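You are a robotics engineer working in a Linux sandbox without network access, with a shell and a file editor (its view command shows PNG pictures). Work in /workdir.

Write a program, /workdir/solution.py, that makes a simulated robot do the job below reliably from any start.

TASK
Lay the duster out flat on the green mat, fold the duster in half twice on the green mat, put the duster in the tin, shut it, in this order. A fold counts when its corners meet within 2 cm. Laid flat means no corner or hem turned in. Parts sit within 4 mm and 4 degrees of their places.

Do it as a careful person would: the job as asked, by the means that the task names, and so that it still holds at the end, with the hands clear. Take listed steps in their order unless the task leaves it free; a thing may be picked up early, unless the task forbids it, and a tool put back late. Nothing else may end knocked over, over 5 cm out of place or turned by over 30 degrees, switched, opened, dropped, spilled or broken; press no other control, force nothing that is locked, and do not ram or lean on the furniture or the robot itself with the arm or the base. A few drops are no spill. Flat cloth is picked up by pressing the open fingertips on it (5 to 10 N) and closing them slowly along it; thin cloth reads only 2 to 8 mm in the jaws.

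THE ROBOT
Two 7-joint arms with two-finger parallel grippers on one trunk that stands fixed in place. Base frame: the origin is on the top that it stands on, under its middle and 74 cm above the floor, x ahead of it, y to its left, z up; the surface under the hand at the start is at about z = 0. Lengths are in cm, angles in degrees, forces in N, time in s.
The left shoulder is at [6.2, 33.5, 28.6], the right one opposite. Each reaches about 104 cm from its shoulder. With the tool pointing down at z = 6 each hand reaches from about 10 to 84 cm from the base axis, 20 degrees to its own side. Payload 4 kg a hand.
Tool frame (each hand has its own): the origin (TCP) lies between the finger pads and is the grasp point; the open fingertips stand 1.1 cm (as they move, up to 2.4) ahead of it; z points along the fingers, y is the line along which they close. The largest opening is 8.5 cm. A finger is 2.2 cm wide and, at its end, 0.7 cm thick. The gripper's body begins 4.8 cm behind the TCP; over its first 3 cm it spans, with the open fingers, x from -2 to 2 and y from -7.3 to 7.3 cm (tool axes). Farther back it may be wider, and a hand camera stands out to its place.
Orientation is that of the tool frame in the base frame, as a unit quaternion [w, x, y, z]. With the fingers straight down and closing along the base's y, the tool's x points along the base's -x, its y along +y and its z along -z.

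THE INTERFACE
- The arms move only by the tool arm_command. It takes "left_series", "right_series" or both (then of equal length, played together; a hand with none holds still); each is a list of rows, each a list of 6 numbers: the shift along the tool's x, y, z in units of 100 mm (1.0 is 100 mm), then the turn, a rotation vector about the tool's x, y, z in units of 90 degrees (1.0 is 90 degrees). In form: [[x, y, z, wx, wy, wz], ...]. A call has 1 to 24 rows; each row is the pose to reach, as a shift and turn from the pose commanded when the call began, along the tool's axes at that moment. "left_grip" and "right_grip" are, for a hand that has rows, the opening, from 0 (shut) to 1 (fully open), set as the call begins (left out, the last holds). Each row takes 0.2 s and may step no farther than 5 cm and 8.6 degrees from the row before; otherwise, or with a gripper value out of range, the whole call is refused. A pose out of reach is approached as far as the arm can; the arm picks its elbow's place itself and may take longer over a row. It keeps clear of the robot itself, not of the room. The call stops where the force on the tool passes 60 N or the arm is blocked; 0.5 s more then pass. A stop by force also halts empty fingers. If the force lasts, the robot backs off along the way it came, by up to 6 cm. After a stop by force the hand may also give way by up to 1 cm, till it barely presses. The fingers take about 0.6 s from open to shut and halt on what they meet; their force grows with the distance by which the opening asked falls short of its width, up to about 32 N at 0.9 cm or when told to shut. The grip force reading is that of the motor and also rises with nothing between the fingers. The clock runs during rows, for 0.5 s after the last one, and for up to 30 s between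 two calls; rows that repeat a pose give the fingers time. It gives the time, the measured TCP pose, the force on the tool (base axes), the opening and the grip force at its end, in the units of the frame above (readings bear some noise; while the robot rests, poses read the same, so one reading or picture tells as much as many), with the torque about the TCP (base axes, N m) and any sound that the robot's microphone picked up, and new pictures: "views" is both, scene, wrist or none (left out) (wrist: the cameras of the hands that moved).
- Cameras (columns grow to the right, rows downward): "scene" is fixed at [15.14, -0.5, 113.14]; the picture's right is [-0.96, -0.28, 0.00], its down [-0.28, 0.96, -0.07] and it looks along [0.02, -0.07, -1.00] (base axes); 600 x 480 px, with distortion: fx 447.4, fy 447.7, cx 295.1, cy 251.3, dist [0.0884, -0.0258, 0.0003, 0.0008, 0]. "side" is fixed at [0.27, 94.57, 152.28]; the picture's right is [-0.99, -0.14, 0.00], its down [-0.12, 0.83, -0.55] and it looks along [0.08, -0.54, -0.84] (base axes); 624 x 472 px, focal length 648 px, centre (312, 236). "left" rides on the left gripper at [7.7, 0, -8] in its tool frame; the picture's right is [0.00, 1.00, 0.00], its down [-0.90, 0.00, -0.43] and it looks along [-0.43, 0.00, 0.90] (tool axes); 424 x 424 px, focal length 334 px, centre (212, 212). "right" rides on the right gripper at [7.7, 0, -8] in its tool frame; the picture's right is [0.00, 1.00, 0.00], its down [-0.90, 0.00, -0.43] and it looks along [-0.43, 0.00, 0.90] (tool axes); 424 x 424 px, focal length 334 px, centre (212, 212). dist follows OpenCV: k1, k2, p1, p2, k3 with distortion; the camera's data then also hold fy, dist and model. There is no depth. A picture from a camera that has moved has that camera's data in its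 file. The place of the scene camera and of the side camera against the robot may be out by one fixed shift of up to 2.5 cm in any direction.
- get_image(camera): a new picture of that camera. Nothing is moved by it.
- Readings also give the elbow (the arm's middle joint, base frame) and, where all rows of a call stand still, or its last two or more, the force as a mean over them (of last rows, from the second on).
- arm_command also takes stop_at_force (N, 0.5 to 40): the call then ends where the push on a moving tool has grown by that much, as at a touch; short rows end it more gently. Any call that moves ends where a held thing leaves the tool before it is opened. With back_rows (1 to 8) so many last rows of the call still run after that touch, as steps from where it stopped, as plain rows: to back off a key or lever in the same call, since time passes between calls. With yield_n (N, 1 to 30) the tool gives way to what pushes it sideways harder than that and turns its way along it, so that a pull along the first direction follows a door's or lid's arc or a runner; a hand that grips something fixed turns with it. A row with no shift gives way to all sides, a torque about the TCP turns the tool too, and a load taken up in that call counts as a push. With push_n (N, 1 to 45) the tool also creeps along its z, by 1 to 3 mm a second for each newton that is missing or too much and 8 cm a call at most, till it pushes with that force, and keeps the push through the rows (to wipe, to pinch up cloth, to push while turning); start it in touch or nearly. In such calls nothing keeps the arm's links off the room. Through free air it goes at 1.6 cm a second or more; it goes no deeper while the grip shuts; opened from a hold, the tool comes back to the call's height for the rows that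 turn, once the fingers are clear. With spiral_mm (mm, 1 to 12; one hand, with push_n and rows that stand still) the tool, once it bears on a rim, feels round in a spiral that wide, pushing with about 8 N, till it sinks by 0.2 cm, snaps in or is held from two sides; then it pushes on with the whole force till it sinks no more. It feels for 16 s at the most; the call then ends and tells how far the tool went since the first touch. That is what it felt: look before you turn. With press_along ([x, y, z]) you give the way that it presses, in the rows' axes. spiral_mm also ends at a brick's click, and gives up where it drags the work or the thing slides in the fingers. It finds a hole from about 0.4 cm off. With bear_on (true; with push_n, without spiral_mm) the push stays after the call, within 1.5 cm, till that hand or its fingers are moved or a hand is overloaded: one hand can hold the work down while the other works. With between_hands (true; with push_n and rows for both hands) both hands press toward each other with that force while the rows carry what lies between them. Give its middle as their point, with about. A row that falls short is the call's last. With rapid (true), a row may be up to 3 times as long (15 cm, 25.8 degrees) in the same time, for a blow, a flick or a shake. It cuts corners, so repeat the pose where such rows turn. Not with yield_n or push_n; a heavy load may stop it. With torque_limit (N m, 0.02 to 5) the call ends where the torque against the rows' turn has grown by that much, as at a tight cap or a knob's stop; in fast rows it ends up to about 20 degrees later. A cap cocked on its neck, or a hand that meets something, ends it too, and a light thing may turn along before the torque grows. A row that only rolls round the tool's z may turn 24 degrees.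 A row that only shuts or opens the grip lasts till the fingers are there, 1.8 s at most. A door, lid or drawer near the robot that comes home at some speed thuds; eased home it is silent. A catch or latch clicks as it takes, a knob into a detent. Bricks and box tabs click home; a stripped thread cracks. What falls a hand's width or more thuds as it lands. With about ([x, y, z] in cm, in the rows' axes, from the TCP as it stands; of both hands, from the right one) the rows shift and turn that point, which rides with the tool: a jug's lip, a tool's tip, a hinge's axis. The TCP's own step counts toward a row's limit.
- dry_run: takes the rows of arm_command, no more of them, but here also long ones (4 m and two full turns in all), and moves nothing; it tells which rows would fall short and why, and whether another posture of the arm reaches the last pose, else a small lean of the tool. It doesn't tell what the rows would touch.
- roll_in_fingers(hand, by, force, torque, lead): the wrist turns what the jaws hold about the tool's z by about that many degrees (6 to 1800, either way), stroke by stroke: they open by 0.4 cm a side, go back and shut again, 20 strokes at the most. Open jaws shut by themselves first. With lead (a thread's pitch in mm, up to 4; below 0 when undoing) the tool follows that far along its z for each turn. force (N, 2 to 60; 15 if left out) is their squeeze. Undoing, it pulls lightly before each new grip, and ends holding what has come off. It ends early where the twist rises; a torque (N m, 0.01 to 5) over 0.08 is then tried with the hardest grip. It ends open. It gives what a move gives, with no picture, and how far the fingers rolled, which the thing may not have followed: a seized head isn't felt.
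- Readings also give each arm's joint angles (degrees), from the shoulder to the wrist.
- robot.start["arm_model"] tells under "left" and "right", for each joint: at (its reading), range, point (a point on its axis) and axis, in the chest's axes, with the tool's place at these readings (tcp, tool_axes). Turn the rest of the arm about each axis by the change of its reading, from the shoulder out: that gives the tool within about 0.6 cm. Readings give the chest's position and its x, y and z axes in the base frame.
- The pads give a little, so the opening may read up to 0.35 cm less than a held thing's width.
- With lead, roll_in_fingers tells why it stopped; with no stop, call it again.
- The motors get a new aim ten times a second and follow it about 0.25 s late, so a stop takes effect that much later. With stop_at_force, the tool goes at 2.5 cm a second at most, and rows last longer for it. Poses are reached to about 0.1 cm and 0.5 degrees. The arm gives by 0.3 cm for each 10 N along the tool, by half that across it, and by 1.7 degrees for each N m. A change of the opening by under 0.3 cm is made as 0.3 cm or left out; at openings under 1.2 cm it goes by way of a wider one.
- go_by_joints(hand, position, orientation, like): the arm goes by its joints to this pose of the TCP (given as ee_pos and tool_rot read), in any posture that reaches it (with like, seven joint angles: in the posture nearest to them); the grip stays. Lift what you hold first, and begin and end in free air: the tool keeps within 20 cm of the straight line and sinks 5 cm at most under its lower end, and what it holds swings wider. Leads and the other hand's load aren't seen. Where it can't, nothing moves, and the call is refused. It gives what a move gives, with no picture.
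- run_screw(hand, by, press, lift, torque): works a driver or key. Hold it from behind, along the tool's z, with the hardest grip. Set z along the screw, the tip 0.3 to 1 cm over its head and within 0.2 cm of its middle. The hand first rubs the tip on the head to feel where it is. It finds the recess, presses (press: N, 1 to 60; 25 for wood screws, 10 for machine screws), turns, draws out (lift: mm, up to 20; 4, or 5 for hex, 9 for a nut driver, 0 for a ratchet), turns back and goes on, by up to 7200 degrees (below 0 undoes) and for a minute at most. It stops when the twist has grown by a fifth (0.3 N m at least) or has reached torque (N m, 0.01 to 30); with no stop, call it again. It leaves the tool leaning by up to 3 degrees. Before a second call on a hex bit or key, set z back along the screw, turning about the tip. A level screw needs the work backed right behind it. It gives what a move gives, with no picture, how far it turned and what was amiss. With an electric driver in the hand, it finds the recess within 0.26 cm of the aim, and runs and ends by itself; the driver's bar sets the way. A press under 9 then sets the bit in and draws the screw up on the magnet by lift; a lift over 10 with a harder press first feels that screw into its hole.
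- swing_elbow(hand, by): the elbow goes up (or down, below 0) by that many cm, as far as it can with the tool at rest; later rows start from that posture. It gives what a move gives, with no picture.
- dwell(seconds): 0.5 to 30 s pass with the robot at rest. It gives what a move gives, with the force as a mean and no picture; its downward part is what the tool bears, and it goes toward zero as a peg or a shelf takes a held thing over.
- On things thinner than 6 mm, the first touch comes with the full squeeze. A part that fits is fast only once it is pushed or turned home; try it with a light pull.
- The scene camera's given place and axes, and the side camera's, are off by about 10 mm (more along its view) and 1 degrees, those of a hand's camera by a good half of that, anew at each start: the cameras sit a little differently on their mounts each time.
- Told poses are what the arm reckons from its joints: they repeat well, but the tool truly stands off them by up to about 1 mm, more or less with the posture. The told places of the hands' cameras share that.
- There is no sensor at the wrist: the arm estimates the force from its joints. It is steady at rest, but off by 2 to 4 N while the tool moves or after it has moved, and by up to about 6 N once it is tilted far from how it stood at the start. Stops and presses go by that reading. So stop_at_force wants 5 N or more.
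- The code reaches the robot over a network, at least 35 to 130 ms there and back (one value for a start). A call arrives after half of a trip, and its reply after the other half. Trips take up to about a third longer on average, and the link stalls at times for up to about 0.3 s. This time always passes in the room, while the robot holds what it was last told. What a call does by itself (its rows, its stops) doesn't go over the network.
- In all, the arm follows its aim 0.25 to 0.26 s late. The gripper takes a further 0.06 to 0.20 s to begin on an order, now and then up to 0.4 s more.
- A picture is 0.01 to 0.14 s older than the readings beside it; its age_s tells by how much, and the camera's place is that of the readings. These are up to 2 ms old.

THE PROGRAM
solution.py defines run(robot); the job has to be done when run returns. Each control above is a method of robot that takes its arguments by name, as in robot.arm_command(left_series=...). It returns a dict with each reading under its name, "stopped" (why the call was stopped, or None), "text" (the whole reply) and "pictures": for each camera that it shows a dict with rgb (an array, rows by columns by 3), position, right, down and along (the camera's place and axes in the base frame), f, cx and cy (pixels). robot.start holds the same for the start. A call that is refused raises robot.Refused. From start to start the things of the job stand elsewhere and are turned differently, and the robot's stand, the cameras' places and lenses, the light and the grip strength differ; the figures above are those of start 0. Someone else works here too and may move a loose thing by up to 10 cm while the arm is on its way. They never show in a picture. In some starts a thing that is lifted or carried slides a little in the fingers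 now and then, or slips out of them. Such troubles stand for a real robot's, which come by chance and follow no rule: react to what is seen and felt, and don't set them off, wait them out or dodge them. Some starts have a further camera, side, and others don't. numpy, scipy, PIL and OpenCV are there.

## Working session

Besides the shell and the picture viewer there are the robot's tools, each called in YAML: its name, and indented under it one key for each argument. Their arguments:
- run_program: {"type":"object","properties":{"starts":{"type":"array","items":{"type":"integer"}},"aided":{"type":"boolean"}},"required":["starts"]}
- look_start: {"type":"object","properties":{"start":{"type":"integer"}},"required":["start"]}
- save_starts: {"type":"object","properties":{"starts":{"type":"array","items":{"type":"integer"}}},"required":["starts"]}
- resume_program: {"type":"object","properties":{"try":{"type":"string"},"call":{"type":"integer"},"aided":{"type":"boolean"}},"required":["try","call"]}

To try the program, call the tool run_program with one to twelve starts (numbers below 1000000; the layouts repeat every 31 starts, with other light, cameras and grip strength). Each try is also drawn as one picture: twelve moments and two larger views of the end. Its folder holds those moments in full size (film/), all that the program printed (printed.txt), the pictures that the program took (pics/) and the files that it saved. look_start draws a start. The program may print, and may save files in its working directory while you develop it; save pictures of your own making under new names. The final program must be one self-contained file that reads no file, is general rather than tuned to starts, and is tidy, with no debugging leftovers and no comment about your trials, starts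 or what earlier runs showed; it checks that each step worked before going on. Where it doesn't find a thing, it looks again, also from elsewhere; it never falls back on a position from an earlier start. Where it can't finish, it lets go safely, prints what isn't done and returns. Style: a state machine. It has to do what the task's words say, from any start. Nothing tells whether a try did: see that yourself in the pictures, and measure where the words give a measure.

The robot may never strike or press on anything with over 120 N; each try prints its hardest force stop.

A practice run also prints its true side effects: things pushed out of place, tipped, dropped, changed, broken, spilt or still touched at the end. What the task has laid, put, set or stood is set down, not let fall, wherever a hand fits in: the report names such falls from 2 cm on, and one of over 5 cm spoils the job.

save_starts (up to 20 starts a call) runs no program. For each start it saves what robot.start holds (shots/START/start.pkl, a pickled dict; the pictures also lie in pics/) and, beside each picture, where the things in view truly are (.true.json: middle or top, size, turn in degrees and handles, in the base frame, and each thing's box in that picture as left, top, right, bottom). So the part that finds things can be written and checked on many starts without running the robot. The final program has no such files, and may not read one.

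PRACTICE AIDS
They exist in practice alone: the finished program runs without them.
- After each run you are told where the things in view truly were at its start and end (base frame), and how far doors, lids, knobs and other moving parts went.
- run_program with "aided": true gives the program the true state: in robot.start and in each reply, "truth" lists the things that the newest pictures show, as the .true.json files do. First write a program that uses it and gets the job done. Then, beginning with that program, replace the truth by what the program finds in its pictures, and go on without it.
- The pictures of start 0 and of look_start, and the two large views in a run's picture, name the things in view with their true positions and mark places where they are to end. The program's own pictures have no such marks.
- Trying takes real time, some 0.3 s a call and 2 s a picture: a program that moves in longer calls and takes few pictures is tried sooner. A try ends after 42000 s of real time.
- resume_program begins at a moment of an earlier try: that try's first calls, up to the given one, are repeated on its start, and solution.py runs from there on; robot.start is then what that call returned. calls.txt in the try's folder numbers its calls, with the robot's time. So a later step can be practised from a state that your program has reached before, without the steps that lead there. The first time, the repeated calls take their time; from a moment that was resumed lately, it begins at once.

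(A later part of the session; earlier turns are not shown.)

run_program:
  starts: [7,9,10,11,12,13,16,17,18,20,21,22]
  aided: true

```text
start 7: the program ran to its end; ended at 479 s after 260 calls; force stops 0; side effects: none; picture: runs/032_start7/film.png
truly, at the start (base frame, cm): duster middle [9.1, -15.8, 1.7], its own corners [[3.7, -15.0, 0.1], [9.0, -26.4, 0.1], [13.0, -25.5, 0.3], [14.0, -2.2, 0.5]], 38% lying open; green mat top [15.0, 17.0, 0.2], turned -90.0 degrees; tin top [48.3, -1.7, 0.4], turned 23.0 degrees; tin middle [48.3, -1.7, 2.5], turned 23.0 degrees; tin lid middle [38.9, -34.9, 1.8], turned 36.0 degrees
truly, at the end (base frame, cm): duster middle [48.4, -1.6, 1.3], its own corners [[47.9, -9.3, 0.5], [44.8, -9.8, 1.2], [47.1, -10.5, 0.5], [44.9, -9.4, 2.9]], 26% lying open; green mat top [15.0, 17.0, 0.2], turned -90.0 degrees; tin top [48.4, -1.7, 0.4], turned 22.0 degrees; tin middle [48.4, -1.7, 2.5], turned 22.0 degrees; tin lid middle [38.9, -34.9, 1.8], turned 36.0 degrees; red battery cover middle [17.5, 64.0, 2.4], turned -90.0 degrees; inner frame middle [17.5, 64.0, 2.4], turned -90.0 degrees; keypad phone leaflet middle [43.4, 64.0, 13.3], turned -90.0 degrees; new screen middle [24.0, 46.5, 1.3], turned -90.0 degrees; screen rest middle [23.5, 46.5, 0.6], turned -90.0 degrees; yellow scrap tray middle [8.0, 45.5, 1.3], turned -90.0 degrees
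ENOUGH

start 9: the program ran to its end; ended at 534 s after 270 calls; force stops 0; side effects: none; picture: runs/032_start9/film.png
truly, at the start (base frame, cm): duster middle [10.0, -14.5, 1.8], its own corners [[5.1, -11.8, 0.1], [12.5, -23.7, 0.1], [12.6, -24.7, 0.1], [13.1, -2.9, 0.3]], 33% lying open; green mat top [15.0, 17.0, 0.2], turned -90.0 degrees; tin top [43.8, -10.2, 0.4], turned -142.0 degrees; tin middle [43.8, -10.2, 2.5], turned -142.0 degrees; tin lid middle [36.9, -37.2, 1.8], turned -91.0 degrees
truly, at the end (base frame, cm): duster middle [44.0, -10.5, 1.0], its own corners [[43.3, -19.6, 0.5], [43.3, -18.5, 2.2], [43.2, -19.4, 2.4], [41.0, -18.8, 2.0]], 26% lying open; green mat top [15.0, 17.0, 0.2], turned -90.0 degrees; tin top [43.9, -10.2, 0.4], turned -143.0 degrees; tin middle [43.9, -10.2, 2.5], turned -143.0 degrees; tin lid middle [36.9, -37.2, 1.8], turned -91.0 degrees; red battery cover middle [17.5, 64.0, 2.4], turned -90.0 degrees; keypad phone leaflet middle [43.4, 64.0, 13.3], turned -90.0 degrees; new screen middle [24.0, 46.5, 1.3], turned -90.0 degrees; screen rest middle [23.5, 46.5, 0.6], turned -90.0 degrees; yellow scrap tray middle [8.0, 45.5, 1.3], turned -90.0 degrees
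ENOUGH

start 10: the program ran to its end; ended at 481 s after 266 calls; force stops 0; side effects: none; picture: runs/032_start10/film.png
truly, at the start (base frame, cm): duster middle [7.4, -15.2, 1.6], its own corners [[7.5, -13.6, 0.1], [4.7, -24.4, 0.4], [7.4, -26.1, 0.1], [15.8, -4.5, 0.1]], 36% lying open; green mat top [15.0, 17.0, 0.2], turned -90.0 degrees; tin top [42.0, -10.4, 0.4], turned 20.0 degrees; tin middle [42.0, -10.4, 2.5], turned 20.0 degrees; tin lid middle [32.5, -38.0, 1.8], turned -82.0 degrees
truly, at the end (base frame, cm): duster middle [42.0, -10.6, 0.9], its own corners [[33.8, -6.1, 0.5], [33.6, -6.3, 0.6], [32.4, -9.8, 1.2], [34.3, -7.4, 1.6]], 28% lying open; green mat top [15.0, 17.0, 0.2], turned -90.0 degrees; tin top [42.1, -10.4, 0.4], turned 20.0 degrees; tin middle [42.1, -10.4, 2.5], turned 20.0 degrees; tin lid middle [32.5, -38.0, 1.8], turned -82.0 degrees; keypad phone leaflet middle [43.4, 64.0, 13.3], turned -90.0 degrees; new screen middle [24.0, 46.5, 1.3], turned -90.0 degrees; screen rest middle [23.5, 46.5, 0.6], turned -90.0 degrees; yellow scrap tray middle [8.0, 45.5, 1.3], turned -90.0 degrees
ENOUGH

start 11: the program ran to its end; ended at 416 s after 216 calls; force stops 0; side effects: none; picture: runs/032_start11/film.png
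truly, at the start (base frame, cm): duster middle [7.4, -16.6, 1.5], its own corners [[6.2, -13.6, 0.1], [5.0, -26.4, 2.2], [8.5, -26.6, 0.1], [14.1, -4.7, 0.1]], 35% lying open; green mat top [15.0, 17.0, 0.2], turned -90.0 degrees; tin top [41.4, -9.1, 0.4], turned -145.0 degrees; tin middle [41.4, -9.1, 2.5], turned -145.0 degrees; tin lid middle [32.9, -38.6, 1.8], turned -163.0 degrees
truly, at the end (base frame, cm): duster middle [41.2, -10.1, 1.6], its own corners [[38.4, -18.5, 1.4], [38.1, -17.9, 1.5], [39.9, -18.7, 2.3], [39.1, -18.1, 3.7]], 24% lying open; green mat top [15.0, 17.0, 0.2], turned -90.0 degrees; tin top [41.6, -9.1, 0.4], turned -145.0 degrees; tin middle [41.6, -9.1, 2.5], turned -145.0 degrees; tin lid middle [32.9, -38.6, 1.8], turned -163.0 degrees; red battery cover middle [17.5, 64.0, 2.4], turned -90.0 degrees; inner frame middle [17.5, 64.0, 2.4], turned -90.0 degrees; keypad phone leaflet middle [43.4, 64.0, 13.3], turned -90.0 degrees; new screen middle [24.0, 46.5, 1.3], turned -90.0 degrees; screen rest middle [23.5, 46.5, 0.6], turned -90.0 degrees; yellow scrap tray middle [8.0, 45.5, 1.3], turned -90.0 degrees
ENOUGH

start 12: the program ran to its end; ended at 487 s after 240 calls; force stops 0; side effects: none; picture: runs/032_start12/film.png
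truly, at the start (base frame, cm): duster middle [9.6, -16.7, 1.7], its own corners [[4.2, -14.1, 0.1], [10.2, -26.0, 0.5], [14.6, -26.5, 0.1], [15.7, -4.3, 0.1]], 40% lying open; green mat top [15.0, 17.0, 0.2], turned -90.0 degrees; tin top [46.4, -12.5, 0.4], turned 16.0 degrees; tin middle [46.4, -12.5, 2.5], turned 16.0 degrees; tin lid middle [38.1, -39.3, 1.8], turned 62.0 degrees
truly, at the end (base frame, cm): duster middle [46.6, -12.5, 1.0], its own corners [[42.1, -18.6, 0.5], [42.8, -19.0, 0.5], [43.2, -21.6, 0.5], [42.1, -21.2, 1.2]], 26% lying open; green mat top [15.0, 17.0, 0.2], turned -90.0 degrees; tin top [46.5, -12.6, 0.4], turned 16.0 degrees; tin middle [46.5, -12.6, 2.5], turned 16.0 degrees; tin lid middle [38.1, -39.3, 1.8], turned 62.0 degrees; keypad phone leaflet middle [43.4, 64.0, 13.3], turned -90.0 degrees; new screen middle [24.0, 46.5, 1.3], turned -90.0 degrees; screen rest middle [23.5, 46.5, 0.6], turned -90.0 degrees; yellow scrap tray middle [8.0, 45.5, 1.3], turned -90.0 degrees
ENOUGH

start 13: the program ran to its end; ended at 622 s after 333 calls; force stops 0; side effects: none; picture: runs/032_start13/film.png
truly, at the start (base frame, cm): duster middle [11.0, -14.7, 1.9], its own corners [[5.2, -12.3, 0.1], [7.0, -22.9, 2.4], [15.6, -25.1, 0.7], [14.3, -2.1, 0.1]], 37% lying open; green mat top [15.0, 17.0, 0.2], turned -90.0 degrees; tin top [45.9, -3.6, 0.4], turned 78.0 degrees; tin middle [45.9, -3.6, 2.5], turned 78.0 degrees; tin lid middle [37.1, -37.6, 1.8], turned 18.0 degrees
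truly, at the end (base frame, cm): duster middle [23.4, 10.3, 0.8], its own corners [[17.1, 0.9, 0.3], [25.3, 22.3, 0.3], [19.1, 3.5, 2.5], [17.2, 1.6, 1.1]], 35% lying open; green mat top [15.0, 17.0, 0.2], turned -90.0 degrees; tin top [54.0, -3.5, 0.4], turned 90.0 degrees; tin middle [54.0, -3.5, 2.5], turned 90.0 degrees; tin lid middle [37.1, -37.6, 1.8], turned 18.0 degrees; red battery cover middle [17.5, 64.0, 2.4], turned -90.0 degrees; inner frame middle [17.5, 64.0, 2.4], turned -90.0 degrees; keypad phone leaflet middle [43.4, 64.0, 13.3], turned -90.0 degrees; new screen middle [24.0, 46.5, 1.3], turned -90.0 degrees; screen rest middle [23.5, 46.5, 0.6], turned -90.0 degrees; yellow scrap tray middle [8.0, 45.5, 1.3], turned -90.0 degrees
ENOUGH

start 16: the program ran to its end; ended at 524 s after 277 calls; force stops 0; side effects: none; picture: runs/032_start16/film.png
truly, at the start (base frame, cm): duster middle [6.5, -16.4, 1.9], its own corners [[2.0, -12.1, 0.1], [3.5, -24.8, 0.2], [3.7, -22.7, 0.3], [14.1, -4.4, 0.2]], 27% lying open; green mat top [15.0, 17.0, 0.2], turned -90.0 degrees; tin top [37.9, -13.7, 0.4], turned 18.0 degrees; tin middle [37.9, -13.7, 2.5], turned 18.0 degrees; tin lid middle [34.2, -42.9, 1.8], turned 23.0 degrees
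truly, at the end (base frame, cm): duster middle [38.6, -13.2, 1.1], its own corners [[28.0, -11.6, 0.8], [29.4, -11.9, 2.3], [29.5, -12.8, 1.0], [39.3, -4.0, 4.2]], 31% lying open; green mat top [15.0, 17.0, 0.2], turned -90.0 degrees; tin top [38.0, -13.8, 0.4], turned 17.0 degrees; tin middle [38.0, -13.8, 2.5], turned 17.0 degrees; tin lid middle [34.2, -42.9, 1.8], turned 23.0 degrees; inner frame middle [17.5, 64.0, 2.4], turned -90.0 degrees; keypad phone leaflet middle [43.4, 64.0, 13.3], turned -90.0 degrees; new screen middle [24.0, 46.5, 1.3], turned -90.0 degrees; screen rest middle [23.5, 46.5, 0.6], turned -90.0 degrees; yellow scrap tray middle [8.0, 45.5, 1.3], turned -90.0 degrees
spread: the duster slipped out of the fingers
ENOUGH

start 17: the program ran to its end; ended at 451 s after 212 calls; force stops 0; side effects: none; picture: runs/032_start17/film.png
truly, at the start (base frame, cm): duster middle [5.8, -16.9, 1.6], its own corners [[4.5, -13.2, 0.1], [4.4, -25.8, 0.2], [6.6, -27.1, 0.1], [14.0, -6.1, 0.1]], 34% lying open; green mat top [15.0, 17.0, 0.2], turned -90.0 degrees; tin top [36.8, -12.3, 0.4], turned -82.0 degrees; tin middle [36.8, -12.3, 2.5], turned -82.0 degrees; tin lid middle [41.7, -38.4, 1.8], turned 111.0 degrees
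truly, at the end (base frame, cm): duster middle [35.7, -11.0, 1.6], its own corners [[30.3, -5.5, 0.5], [28.7, -5.9, 1.0], [29.0, -4.8, 2.5], [31.5, -4.2, 2.0]], 24% lying open; green mat top [15.0, 17.0, 0.2], turned -90.0 degrees; tin top [36.7, -12.3, 0.4], turned -82.0 degrees; tin middle [36.7, -12.3, 2.5], turned -82.0 degrees; tin lid middle [41.7, -38.4, 1.8], turned 111.0 degrees; red battery cover middle [17.5, 64.0, 2.4], turned -90.0 degrees; inner frame middle [17.5, 64.0, 2.4], turned -90.0 degrees; keypad phone leaflet middle [43.4, 64.0, 13.3], turned -90.0 degrees; new screen middle [24.0, 46.5, 1.3], turned -90.0 degrees; screen rest middle [23.5, 46.5, 0.6], turned -90.0 degrees; yellow scrap tray middle [8.0, 45.5, 1.3], turned -90.0 degrees
ENOUGH

start 18: the program ran to its end; ended at 502 s after 251 calls; force stops 0; side effects: none; picture: runs/032_start18/film.png
truly, at the start (base frame, cm): duster middle [5.9, -16.4, 1.6], its own corners [[1.4, -11.7, 0.1], [3.3, -25.5, 0.5], [10.5, -27.0, 2.5], [10.3, -3.1, 0.1]], 38% lying open; green mat top [15.0, 17.0, 0.2], turned -90.0 degrees; tin top [48.5, 1.0, 0.4], turned -90.0 degrees; tin middle [48.5, 1.0, 2.5], turned -90.0 degrees; tin lid middle [31.1, -39.0, 1.8], turned -119.0 degrees
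truly, at the end (base frame, cm): duster middle [48.1, 2.7, 1.1], its own corners [[42.9, -3.2, 0.5], [43.0, -4.3, 0.5], [42.7, -5.4, 0.5], [41.2, -3.0, 1.2]], 25% lying open; green mat top [15.0, 17.0, 0.2], turned -90.0 degrees; tin top [48.7, 0.9, 0.4], turned -90.0 degrees; tin middle [48.7, 0.9, 2.5], turned -90.0 degrees; tin lid middle [31.1, -39.0, 1.8], turned -119.0 degrees; red battery cover middle [17.5, 64.0, 2.4], turned -90.0 degrees; inner frame middle [17.5, 64.0, 2.4], turned -90.0 degrees; keypad phone leaflet middle [43.4, 64.0, 13.3], turned -90.0 degrees; new screen middle [24.0, 46.5, 1.3], turned -90.0 degrees; screen rest middle [23.5, 46.5, 0.6], turned -90.0 degrees; yellow scrap tray middle [8.0, 45.5, 1.3], turned -90.0 degrees
ENOUGH

start 20: the program ran to its end; ended at 477 s after 252 calls; force stops 0; side effects: none; picture: runs/032_start20/film.png
truly, at the start (base frame, cm): duster middle [9.0, -16.4, 1.8], its own corners [[4.9, -11.6, 0.1], [5.7, -23.6, 0.2], [12.4, -27.9, 0.1], [15.7, -4.9, 0.2]], 35% lying open; green mat top [15.0, 17.0, 0.2], turned -90.0 degrees; tin top [48.9, 2.0, 0.4], turned 79.0 degrees; tin middle [48.9, 2.0, 2.5], turned 79.0 degrees; tin lid middle [39.7, -37.2, 1.8], turned -146.0 degrees
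truly, at the end (base frame, cm): duster middle [49.0, 2.0, 1.0], its own corners [[43.6, -4.4, 0.5], [42.3, -3.4, 2.4], [42.8, -4.3, 2.3], [41.1, -1.6, 2.2]], 26% lying open; green mat top [15.0, 17.0, 0.2], turned -90.0 degrees; tin top [49.2, 2.1, 0.4], turned 80.0 degrees; tin middle [49.2, 2.1, 2.5], turned 80.0 degrees; tin lid middle [39.7, -37.2, 1.8], turned -146.0 degrees; red battery cover middle [17.5, 64.0, 2.4], turned -90.0 degrees; inner frame middle [17.5, 64.0, 2.4], turned -90.0 degrees; keypad phone leaflet middle [43.4, 64.0, 13.3], turned -90.0 degrees; new screen middle [24.0, 46.5, 1.3], turned -90.0 degrees; screen rest middle [23.5, 46.5, 0.6], turned -90.0 degrees; yellow scrap tray middle [8.0, 45.5, 1.3], turned -90.0 degrees
ENOUGH

start 21: the program ran to its end; ended at 550 s after 302 calls; force stops 0; side effects: none; picture: runs/032_start21/film.png
truly, at the start (base frame, cm): duster middle [9.9, -14.8, 1.7], its own corners [[5.4, -10.1, 0.1], [6.1, -22.1, 1.2], [11.0, -24.4, 3.0], [14.9, -2.1, 0.1]], 35% lying open; green mat top [15.0, 17.0, 0.2], turned -90.0 degrees; tin top [45.0, -9.9, 0.4], turned 134.0 degrees; tin middle [45.0, -9.9, 2.5], turned 134.0 degrees; tin lid middle [42.0, -38.3, 1.8], turned 36.0 degrees
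truly, at the end (base frame, cm): duster middle [45.2, -9.8, 0.9], its own corners [[35.8, -8.2, 0.5], [35.6, -8.3, 0.7], [36.1, -10.5, 1.0], [37.5, -9.1, 1.1]], 27% lying open; green mat top [15.0, 17.0, 0.2], turned -90.0 degrees; tin top [45.1, -9.9, 0.4], turned 134.0 degrees; tin middle [45.1, -9.9, 2.5], turned 134.0 degrees; tin lid middle [42.0, -38.3, 1.8], turned 36.0 degrees; red battery cover middle [17.5, 64.0, 2.4], turned -90.0 degrees; keypad phone leaflet middle [43.4, 64.0, 13.3], turned -90.0 degrees; new screen middle [24.0, 46.5, 1.3], turned -90.0 degrees; screen rest middle [23.5, 46.5, 0.6], turned -90.0 degrees; yellow scrap tray middle [8.0, 45.5, 1.3], turned -90.0 degrees
ENOUGH

start 22: the program ran to its end; ended at 425 s after 197 calls; force stops 0; side effects: none; picture: runs/032_start22/film.png
truly, at the start (base frame, cm): duster middle [6.4, -16.7, 2.0], its own corners [[4.3, -12.2, 0.1], [3.0, -26.5, 0.1], [9.0, -27.5, 0.1], [12.1, -6.0, 0.1]], 35% lying open; green mat top [15.0, 17.0, 0.2], turned -90.0 degrees; tin top [36.5, -13.7, 0.4], turned 95.0 degrees; tin middle [36.5, -13.7, 2.5], turned 95.0 degrees; tin lid middle [34.8, -42.9, 1.8], turned 176.0 degrees
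truly, at the end (base frame, cm): duster middle [35.3, -13.0, 1.7], its own corners [[28.3, -11.6, 0.5], [27.9, -8.5, 2.3], [27.7, -9.1, 2.6], [30.9, -9.1, 2.9]], 22% lying open; green mat top [15.0, 17.0, 0.2], turned -90.0 degrees; tin top [36.5, -14.0, 0.4], turned 95.0 degrees; tin middle [36.5, -14.0, 2.5], turned 95.0 degrees; tin lid middle [34.8, -42.9, 1.8], turned 176.0 degrees; yellow scrap tray middle [8.0, 45.5, 1.3], turned -90.0 degrees
ENOUGH
```

```bash
cd /workdir; cat dev/core.py dev/arms.py
```

```text
from collections import namedtuple
from itertools import product

import cv2
import numpy as np
from scipy.ndimage import gaussian_filter1d, maximum_filter1d
from scipy.optimize import least_squares, minimize
from scipy.spatial.transform import Rotation as Rot

# ---------------------------------------------------------------- geometry

HANDS = ("left", "right")
OTHER = {"left": "right", "right": "left"}
SHOULDER = {"left": np.array([6.0, 33.0, 28.6]), "right": np.array([6.0, -33.0, 28.6])}
UPPER_ARM, FOREARM, WRIST_TO_TCP = 42.1, 31.5, 31.0
TCP_TO_TIP = 2.3
FULL_OPENING, FINGER = 8.5, 0.7
SAFE_GAP = 2.5
UP = np.array([0, 0, 1.0, 0, 0, 0])

# Balls that enclose the hand: x, y, z in the tool frame, and radius.
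HAND_BALLS = np.array([
    [0, 1.8, 0.6, 1.3], [0, -1.8, 0.6, 1.3], [0, 2.4, -2.2, 1.7], [0, -2.4, -2.2, 1.7],
    [0, 4.6, -6.3, 2.5], [0, -4.6, -6.3, 2.5], [0, 0, -6.3, 2.8], [0, 0, -11, 4.4], [-4.2, 0, -10.5, 2.6],
    [7.9, 0, -9.3, 2.2], [4.8, 2.6, -15, 2.7], [4.8, -2.6, -15, 2.7],
    [0, 0, -17.5, 4.3], [0, 0, -24, 4.3], [0, 0, -31, 5.5]])

# The robot's fixed parts as rods: one end, other end, radius.
FIXED_RODS = [((6, 33, 0), (6, 33, 16), 4.8), ((6, -33, 0), (6, -33, 16), 4.8),
              ((6, 33, 16), (6, 33, 29), 6.2), ((6, -33, 16), (6, -33, 29), 6.2),
              ((0, 0, -1), (0, 0, 0), 5.6), ((0, 0, 0), (0, 0, 9), 3.2), ((6.6, -2.2, 12), (6.6, 2.2, 12), 1.5),
              ((6.6, 2.2, 12), (-10, 2.2, 12), 1.5), ((6.6, -2.2, 12), (-10, -2.2, 12), 1.5),
              ((0, 0, 12), (-16, 0, 74), 2.8)]


def unit(deg):
    return np.array([np.cos(np.radians(deg)), np.sin(np.radians(deg))])


def heading(v):
    return np.degrees(np.arctan2(v[1], v[0]))


def nearest(angle, to, period=360):
    return to + (angle - to + period / 2) % period - period / 2


def dist(a, b):
    return float(np.linalg.norm(np.asarray(a, float) - b))


def pose(xy, z, yaw, lean=0.0, toward=0.0):
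    """Fingertip place, heading of the hand's camera side, and lean of the hand's body."""
    return np.r_[xy[0], xy[1], z, yaw, lean * unit(toward)]


def turned(p, xy, turn):
    """Pose p, taken level to another place and turned about the upright."""
    return pose(xy, p[2], p[3] + turn, np.hypot(*p[4:]), heading(p[4:]) + turn)


def lean_matrix(p):
    return Rot.from_rotvec(np.c_[-p[:, 5], p[:, 4], np.zeros(len(p))], degrees=True).as_matrix()


def frames(poses):
    """TCP places and tool rotations of poses."""
    p = np.atleast_2d(poses)
    turn = Rot.from_euler("z", p[:, 3:4], degrees=True).as_matrix() * [1, -1, -1]
    rot = lean_matrix(p) @ turn
    return p[:, :3] - TCP_TO_TIP * rot[:, :, 2], rot


def posture(hand, poses):
    """Elbow-up joint angles (degrees, signs of the left arm), elbows and wrists of poses."""
    tcp, rot = frames(poses)
    wrist = tcp - WRIST_TO_TCP * rot[:, :, 2]
    v = wrist - SHOULDER[hand]
    span = np.linalg.norm(v, axis=1)
    swing = np.arctan2(v[:, 1], v[:, 0])
    bend = np.arccos(np.clip((span**2 - UPPER_ARM**2 - FOREARM**2) / (2 * UPPER_ARM * FOREARM), -1, 1))
    lift = np.arccos(v[:, 2] / span) - np.arctan2(FOREARM * np.sin(bend), UPPER_ARM + FOREARM * np.cos(bend))
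    upper = Rot.from_euler("ZY", np.c_[swing, lift]).as_matrix()[:, :, 2]
    m = Rot.from_euler("ZY", np.c_[swing, lift + bend]).as_matrix().transpose(0, 2, 1) @ (rot * [-1, -1, 1])
    angles = np.c_[-swing, lift, 0 * lift, bend, np.arctan2(m[:, 1, 2], m[:, 0, 2]),
                   np.arccos(np.clip(m[:, 2, 2], -1, 1)), np.arctan2(m[:, 2, 1], -m[:, 2, 0])]
    angles = np.degrees(angles)
    angles[:, 6] = nearest(angles[:, 6], -angles[:, 0] - np.atleast_2d(poses)[:, 3])
    return angles, SHOULDER[hand] + UPPER_ARM * upper, wrist


def foresee(hand, angles, poses):
    """Joint angles and elbows along poses, each reached with the least motion of the joints, as the arm does it."""
    signs = [-1, 1, 1, 1, 1, 1, 1]
    q, course = np.radians(angles) * signs, []
    for wrist, goal in zip(posture(hand, poses)[2], frames(poses)[1] * [-1, -1, 1]):
        for _ in range(2):
            rot, axes = np.eye(3), []
            for k, angle in enumerate(q):
                axes.append(rot[:, 2 - k % 2])
                rot = Rot.from_rotvec(angle * axes[-1]).as_matrix() @ rot
            elbow, fore = SHOULDER[hand] + UPPER_ARM * axes[2], FOREARM * axes[4]
            levers = [elbow + fore - SHOULDER[hand]] * 3 + [fore] + [0 * fore] * 3
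            error = np.r_[wrist - elbow - fore, Rot.from_matrix(goal @ rot.T).as_rotvec()]
            q = q + np.linalg.pinv(np.c_[np.cross(axes, levers), axes].T) @ error
        course.append(np.r_[np.degrees(q) * signs, elbow])
    return np.hsplit(np.array(course), [7])


def unwound(hand, poses):
    """Poses with their yaw counted so that the last joint is within half a turn of its middle."""
    p = np.array(poses, float)
    p[..., 3] += 360 * np.round(posture(hand, p)[0][:, 6] / 360).reshape(p.shape[:-1])
    return p


def roll_excess(hand, xy, yaw):
    """By how much an upright hand's yaw has to change for its last joint to stay well within range."""
    roll = posture(hand, pose(xy, 10, yaw))[0][0, 6]
    return roll - np.clip(roll, -155, 155)


def joint_margin(hand, poses):
    """Degrees left to the nearest joint limit or awkward posture."""
    q = posture(hand, poses)[0]
    return np.min([141 - q[:, 3], q[:, 3] - 15, q[:, 5] - 8, 114 - q[:, 5],
                   170 - abs(q[:, 6]), 110 - abs(q[:, 4])], axis=0)


def arm_balls(hand, poses, elbow=None):
    """Centres (pose, ball, xyz) and radii of balls round the hand, forearm and upper arm."""
    tcp, rot = frames(poses)
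    _, guess, wrist = posture(hand, poses)
    elbow = guess if elbow is None else np.atleast_2d(elbow)
    parts = [tcp[:, None] + np.einsum("nij,bj->nbi", rot, HAND_BALLS[:, :3]),
             np.stack([wrist + (elbow - wrist) * t for t in (0.25, 0.5, 0.75, 1)], 1),
             np.stack([elbow + (SHOULDER[hand] - elbow) * t for t in (0.2, 0.4, 0.6)], 1)]
    return np.concatenate(parts, 1), np.r_[HAND_BALLS[:, 3], 4.5, 4.5, 5.5, 6.5, 6.0, 5.5, 5.5]


def rod_distance(points, a, b):
    a, ab = np.asarray(a, float), np.subtract(b, a)
    t = np.clip((points - a) @ ab / (ab @ ab), 0, 1)
    return np.linalg.norm(points - a - t[..., None] * ab, axis=-1)


def ball_gap(first, second):
    (a, ra), (b, rb) = first, second
    gaps = np.linalg.norm(a[:, :, None] - b[:, None], axis=-1) - ra[:, None] - rb
    return gaps.min(axis=(1, 2))


class Rect:
    """A rectangle that lies level, with the height of its top."""

    def __init__(self, centre, yaw, size, top=0.0):
        self.centre, self.yaw, self.top = np.array(centre[:2], float), float(yaw), top
        self.size = np.broadcast_to(np.asarray(size, float), 2)

    def axes(self):
        return np.array([unit(self.yaw), unit(self.yaw + 90)])

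    def at(self, u, v):
        return self.centre + np.array([u, v]) @ self.axes()

    def facing(self, yaw):
        """The same rectangle, with its first axis the one nearest to yaw."""
        quarters = round((nearest(self.yaw, yaw, 90) - self.yaw) / 90)
        return Rect(self.centre, self.yaw + 90 * quarters, np.roll(self.size, quarters), self.top)

    def corners(self):
        return np.array([self.at(*(self.size / 2 * s)) for s in ((1, 1), (-1, 1), (-1, -1), (1, -1))])

    def rim(self, count=3):
        """Points round the outline, so many to a side."""
        corners = self.corners()
        return np.vstack([np.linspace(a, b, count, endpoint=False) for a, b in zip(corners, np.roll(corners, -1, 0))])

    def outside(self, xy):
        """Signed distance of points from the outline, below zero inside."""
        d = abs((np.asarray(xy)[..., :2] - self.centre) @ self.axes().T) - self.size / 2
        return np.linalg.norm(np.maximum(d, 0), axis=-1) + np.minimum(d.max(axis=-1), 0)

    def gap(self, points):
        return np.hypot(np.maximum(self.outside(points), 0), np.maximum(points[..., 2] - self.top, 0))


def clearance(hand, poses, boxes=()):
    """Smallest gap of the arm to the table, the robot's fixed parts, its own upper arm and boxes."""
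    centres, radii = arm_balls(hand, poses)
    n = len(HAND_BALLS)
    gaps = [(centres[:, 2:, 2] - radii[2:]).min(1) + 1.0,
            ball_gap((centres[:, :n - 1], radii[:n - 1]), (centres[:, -3:], radii[-3:]))]
    gaps += [(rod_distance(centres[:, :-2], a, b) - r - radii[:-2]).min(1) for a, b, r in FIXED_RODS]
    gaps += [(box.gap(centres) - radii).min(1) for box in boxes]
    return np.min(gaps, axis=0)


def room_for(hand, poses, boxes, other=None):
    """Gap (cm) of poses to everything, the other arm's balls included; limits count as gaps."""
    gaps = [clearance(hand, poses, boxes), 1 + joint_margin(hand, poses) / 3,
            (56 - np.linalg.norm(np.atleast_2d(poses)[:, 4:], axis=1)) / 4]
    if other is not None:
        gaps.append(ball_gap(arm_balls(hand, poses), other))
    return np.min(gaps, axis=0)


SWERVES = np.array([(0, 0, 0, yaw, x, y) for yaw in range(-40, 41, 20) for x in range(-40, 41, 8)
                    for y in range(-40, 41, 8) if np.hypot(x, y) <= 42], float)
SWERVE_COST = ((SWERVES / [1, 1, 1, 40, 24, 24])**2).sum(1)
SWERVE_STEP = (SWERVES[:, None, 3:] - SWERVES[:, 3:]) / [20, 8, 8]
SWERVE_STEP = np.where(abs(SWERVE_STEP).max(-1) > 1, np.inf, 0.4 * (SWERVE_STEP**2).sum(-1))


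def swerve(hand, poses, boxes, other, fixed_end):
    """Leans and turns the hand along a fingertip path as little as keeps the arm clear."""
    cost, came_from = np.where(SWERVE_COST == 0, 0, np.inf), []
    for i in range(1, len(poses)):
        beside = other and (other[0][[min(i, len(other[0]) - 1)]], other[1])
        room = room_for(hand, poses[i] + SWERVES, boxes, beside)
        total = cost[:, None] + SWERVE_STEP
        came_from.append(total.argmin(0))
        cost = total.min(0) + SWERVE_COST + 3 * np.maximum(SAFE_GAP - room, 0)**2
    chosen = [SWERVE_COST.argmin() if fixed_end else cost.argmin()]
    for back in came_from[::-1]:
        chosen.append(back[chosen[-1]])
    offsets = SWERVES[chosen[::-1]]
    offsets[1:-1] = (offsets[:-2] + 2 * offsets[1:-1] + offsets[2:]) / 4
    return poses + offsets


# ---------------------------------------------------------------- arms

MIRROR = {"left": np.ones(7), "right": np.array([-1, 1, -1, 1, -1, 1, -1])}
JOINT_LIMITS = np.array([175, 126, 175, 145, 175, 117, 175])
ELBOW_ROOM = 14.0
SWING_HEIGHT = 16.0


class Trouble(Exception):
    """A step did not go as planned."""


class Arms:
    """Moves both hands through poses given in the base frame."""

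    def __init__(self, robot):
        self.robot, self.reading = robot, robot.start
        self.boxes, self.shut = [], dict.fromkeys(HANDS, False)

    def tcp(self, hand):
        w, x, y, z = self.reading[hand + "_tool_rot"]
        return np.array(self.reading[hand + "_ee_pos"], float), Rot.from_quat([x, y, z, w]).as_matrix()

    def width(self, hand):
        return self.reading[hand + "_grip_width"]

    def holds(self, hand):
        """Whether the fingers are shut on something."""
        return self.shut[hand] and self.width(hand) > 0.015

    def force(self, hand):
        return np.array(self.reading[hand + "_wrist_force"], float)

    def where(self, hand):
        """The hand's pose, with its yaw counted the way the last joint has turned."""
        place, rot = self.tcp(hand)
        p = pose(place + TCP_TO_TIP * rot[:, 2], place[2] + TCP_TO_TIP * rot[2, 2], 0,
                 np.degrees(np.arccos(np.clip(-rot[2, 2], -1, 1))), heading(-rot[:, 2]))
        p[3] = heading((lean_matrix(p[None])[0].T @ rot)[:, 0])
        q = posture(hand, p)[0][0]
        turned = self.reading[hand + "_joint angles"][6] * MIRROR[hand][6]
        p[3] += 360 * np.round((q[6] - turned) / 360)
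        return p

    def balls(self, hand):
        return arm_balls(hand, self.where(hand), self.reading[hand + "_elbow"])

    def trace(self, routes, step=3.5, turn=7.5):
        """Evenly spaced poses from where the hands are through their waypoints."""
        ways = {h: [self.where(h)] + list(np.atleast_2d(r)) for h, r in routes.items()}
        legs = max(map(len, ways.values()))
        ways = np.array([w + w[-1:] * (legs - len(w)) for w in ways.values()])
        rows = []
        for a, b in zip(ways.swapaxes(0, 1)[:-1], ways.swapaxes(0, 1)[1:]):
            lean = np.linalg.norm(np.vstack([a, b])[:, 4:], axis=1).max()
            spin = np.linalg.norm((b - a)[:, 3:], axis=1).max() * (1 + lean / 220)
            shift = np.linalg.norm((b - a)[:, :3], axis=1).max() + TCP_TO_TIP * np.radians(spin) / 2
            n = int(np.ceil(max(shift / step, spin / turn, 1)))
            rows += [a + (b - a) * k / n for k in range(1, n + 1)]
        return dict(zip(routes, np.array(rows).swapaxes(0, 1)))

    def series(self, hand, poses):
        place, rot = self.tcp(hand)
        places, rots = frames(poses)
        turns = Rot.from_matrix(rot.T @ rots).as_rotvec(degrees=True)
        return np.c_[(places - place) @ rot / 10, turns / 90].tolist()

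    def play(self, rows, grip=None, views="none", **options):
        """Runs rows of poses, in as many calls as they need; False if a call was stopped."""
        count = len(next(iter(rows.values())))
        self.shut.update({h: opening == 0 for h, opening in (grip or {}).items()})
        for part in np.array_split(np.arange(count), -(-count // 24)):
            call = {h + "_series": self.series(h, r[part]) for h, r in rows.items()}
            call.update({h + "_grip": opening / FULL_OPENING for h, opening in (grip or {}).items()})
            self.reading = self.robot.arm_command(views=views if part[-1] == count - 1 else "none", **call, **options)
            stopped = self.reading["stopped"] or ""
            self.shut.update({h: False for h in rows if "thing left the tool" in stopped and h + " hand" in stopped})
            if stopped or "out of reach" in self.reading["text"]:
                return False
        return True

    def move(self, routes, step=3.5, turn=7.5, **options):
        return self.play(self.trace(routes, step, turn), **options)

    def hold(self, hands, rows, **options):
        return self.play({h: np.tile(self.where(h), (rows, 1)) for h in hands}, **options)

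    def margin(self, rows):
        """Smallest gap (cm) along rows of poses; near joint limits count as small gaps."""
        balls = {h: arm_balls(h, rows[h]) if h in rows else self.balls(h) for h in HANDS}
        gaps = [ball_gap(balls["left"], balls["right"])]
        for hand, poses in rows.items():
            gaps += [clearance(hand, poses, self.boxes), 1 + joint_margin(hand, poses) / 3]
        return np.min(gaps, axis=0)

    def steer(self, routes, fixed_end=True, step=2.5):
        """Poses along the routes, with the hands leaned and turned where they lack room."""
        plain = {h: np.vstack([self.where(h), r]) for h, r in self.trace(routes, step, 7.5).items()}
        rows = dict(plain)
        for mind_other in (False, True):
            for hand in rows:
                other = arm_balls(OTHER[hand], rows[OTHER[hand]]) if OTHER[hand] in rows else self.balls(OTHER[hand])
                if OTHER[hand] in rows and not mind_other:
                    other = None
                if room_for(hand, rows[hand], self.boxes, other)[2:].min(initial=np.inf) < SAFE_GAP - 0.7:
                    rows[hand] = swerve(hand, plain[hand], self.boxes, other, fixed_end)
        return {h: r[1:] for h, r in rows.items()}

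    def set_posture(self, hand, p):
        """Takes the arm to pose p with its elbow straight up."""
        place, rot = frames(p)
        angles = posture(hand, p)[0][0] * MIRROR[hand]
        x, y, z, w = Rot.from_matrix(rot[0]).as_quat()
        self.reading = self.robot.go_by_joints(hand=hand, position=place[0].tolist(),
                                               orientation=[float(w), float(x), float(y), float(z)],
                                               like=angles.tolist())

    def touch(self, hand, p, force=5):
        """Lowers a hand toward pose p till it meets something; False if it meets nothing."""
        return not self.move({hand: p}, step=0.5, stop_at_force=force)

    def press(self, hand, poses, push, **options):
        """Runs rows of poses with the hand pushing straight down."""
        return self.play({hand: np.array(poses)}, push_n=float(np.clip(push, 2, 40)),
                         press_along=(-self.tcp(hand)[1][2]).tolist(), **options)

    def bear_on(self, hand, p, opening, push):
        """Sets the fingertips on what lies at pose p; gives the force reading that stands for no push."""
        self.move({hand: [p + 4 * UP, p + UP]}, step=2.5, grip={hand: opening})
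        zero = np.clip(self.force(hand)[2], -1, 4)
        self.touch(hand, p - 1.6 * UP)
        self.press(hand, [self.where(hand)] * 2, zero + push)
        return zero

    def tilt_onto_mat(self, hand, across, push):
        """Tilts a hand whose one finger bears on layers till the other, beside them, just stands on the mat."""
        def tilt():
            return -self.where(hand)[4:] @ across

        def tilt_to(angle):
            rows = self.trace({hand: self.where(hand) + pose((0, 0), 0, 0, tilt() - angle, heading(across))}, turn=4)[hand]
            self.press(hand, [*rows, rows[-1], rows[-1]], push)

        half = self.width(hand) / 2
        layers = self.where(hand)[2] + half * np.radians(tilt())
        tilt_to(np.degrees(0.55 / half))
        layers -= self.where(hand)[2] - (half + FINGER) * np.radians(tilt())
        tilt_to(np.degrees(np.clip(layers, 0.15, 1.0) / (2 * half + FINGER - 0.4)))
        return layers

    def pinch(self, hand, p, opening, push, inward=None):
        """Presses the open fingertips down at pose p and closes them along what they stand on.

        If inward is given, the finger on that side pins all layers and the other pushes their edges up to it.
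        """
        zero, across, widths = self.bear_on(hand, p, opening, push), np.zeros(2), [1.4]
        if inward is not None:
            across = unit(p[3] + 90) * np.sign(unit(p[3] + 90) @ unit(inward))
            self.tilt_onto_mat(hand, across, zero + push)
        if inward is not None or opening > 5:
            widths = np.linspace(opening, 1.4, round(opening + 0.6))[1:]
        for width, force in [(width, push) for width in widths] + [(0.5, 4)]:
            shift = across * (self.width(hand) - max(width, 0.8)) / 2
            self.press(hand, [self.where(hand) + pose(shift, 0, 0)] * 3, zero + force, grip={hand: width})
        self.press(hand, [self.where(hand) + pose(0.15 * unit(p[3]), 0, 0)] * 3, zero + 3, grip={hand: 0})
        self.hold([hand], 1)
        self.move({hand: self.where(hand) + 0.6 * UP})
        return self.holds(hand)

    def glide(self, routes, fixed_end=True, step=3.5, **options):
        """Moves along routes with the hands leaned as they need; a way without room is refused."""
        rows = self.trace(self.steer(routes, fixed_end, step), 4.4, 7.9)
        if self.margin(rows)[2:].min(initial=np.inf) < -1.0:
            raise Trouble("there is no room for the arms")
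        return self.play(rows, **options)

    def strain(self, hand, poses):
        """Whether the elbow would come near a wall along poses, and whether it would stray from being straight up."""
        angles, elbows = foresee(hand, self.reading[hand + "_joint angles"] * MIRROR[hand], poses)
        _, lift, roll, *_ = angles[-1]
        return (min(box.gap(elbows).min() for box in self.boxes) < ELBOW_ROOM,
                abs(roll) > np.clip(25 + 1.5 * lift, 25, 70) or (abs(angles) > JOINT_LIMITS - 2).any())

    def swing(self, hand, goal, **options):
        """Takes an empty hand to a pose by the arm's joints, which sets the elbow straight again."""
        start = self.where(hand)
        if start[2] < SWING_HEIGHT - 1:
            self.glide({hand: start + UP * (SWING_HEIGHT - start[2])}, fixed_end=False)
        try:
            self.set_posture(hand, goal + UP * max(SWING_HEIGHT - goal[2], 0))
        except self.robot.Refused:
            return False
        return self.glide({hand: goal}, **options)

    def way(self, hand, goal, height=11.0):
        """Rows from a hand to a pose, over what stands on the table and round the robot."""
        start = self.where(hand)
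        near = dist(start[:2], goal[:2]) < 7
        rise, drop = (p + UP * max(0 if near else height - p[2], 0) for p in (start, goal))
        middle, best = (rise + drop) / 2, None
        for x, y, z in ((0, 0, 0), (10, 0, 6), (20, 0, 8), (10, -12, 6), (10, 12, 6), (0, 0, 16)):
            route = [rise, middle + [x, y, z, 0, 0, 0], drop, goal]
            route = [b for a, b in zip([start] + route, route) if dist(a, b) > 0.01] or [goal]
            rows = self.trace(self.steer({hand: route}, step=4.0), 4.4, 7.9)
            gaps = self.margin(rows)
            merit = gaps[1:].min(initial=SAFE_GAP) - min(gaps[0], gaps[-1], SAFE_GAP)
            if best is None or merit > best[0]:
                best = merit, rows if gaps[1:].min(initial=SAFE_GAP) > -1.0 else None
            if merit > -1.2:
                break
        return best[1]

    def travel(self, hand, goal, **options):
        """Takes an empty hand to a pose."""
        rows = self.way(hand, goal)
        if rows and not any(self.strain(hand, rows[hand])) and self.play(rows, **options):
            return
        if not self.swing(hand, goal, **options):
            rows = self.way(hand, goal)
            if not rows or self.strain(hand, rows[hand])[0] or not self.play(rows, **options):
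                raise Trouble(f"the {hand} hand does not get through")
```

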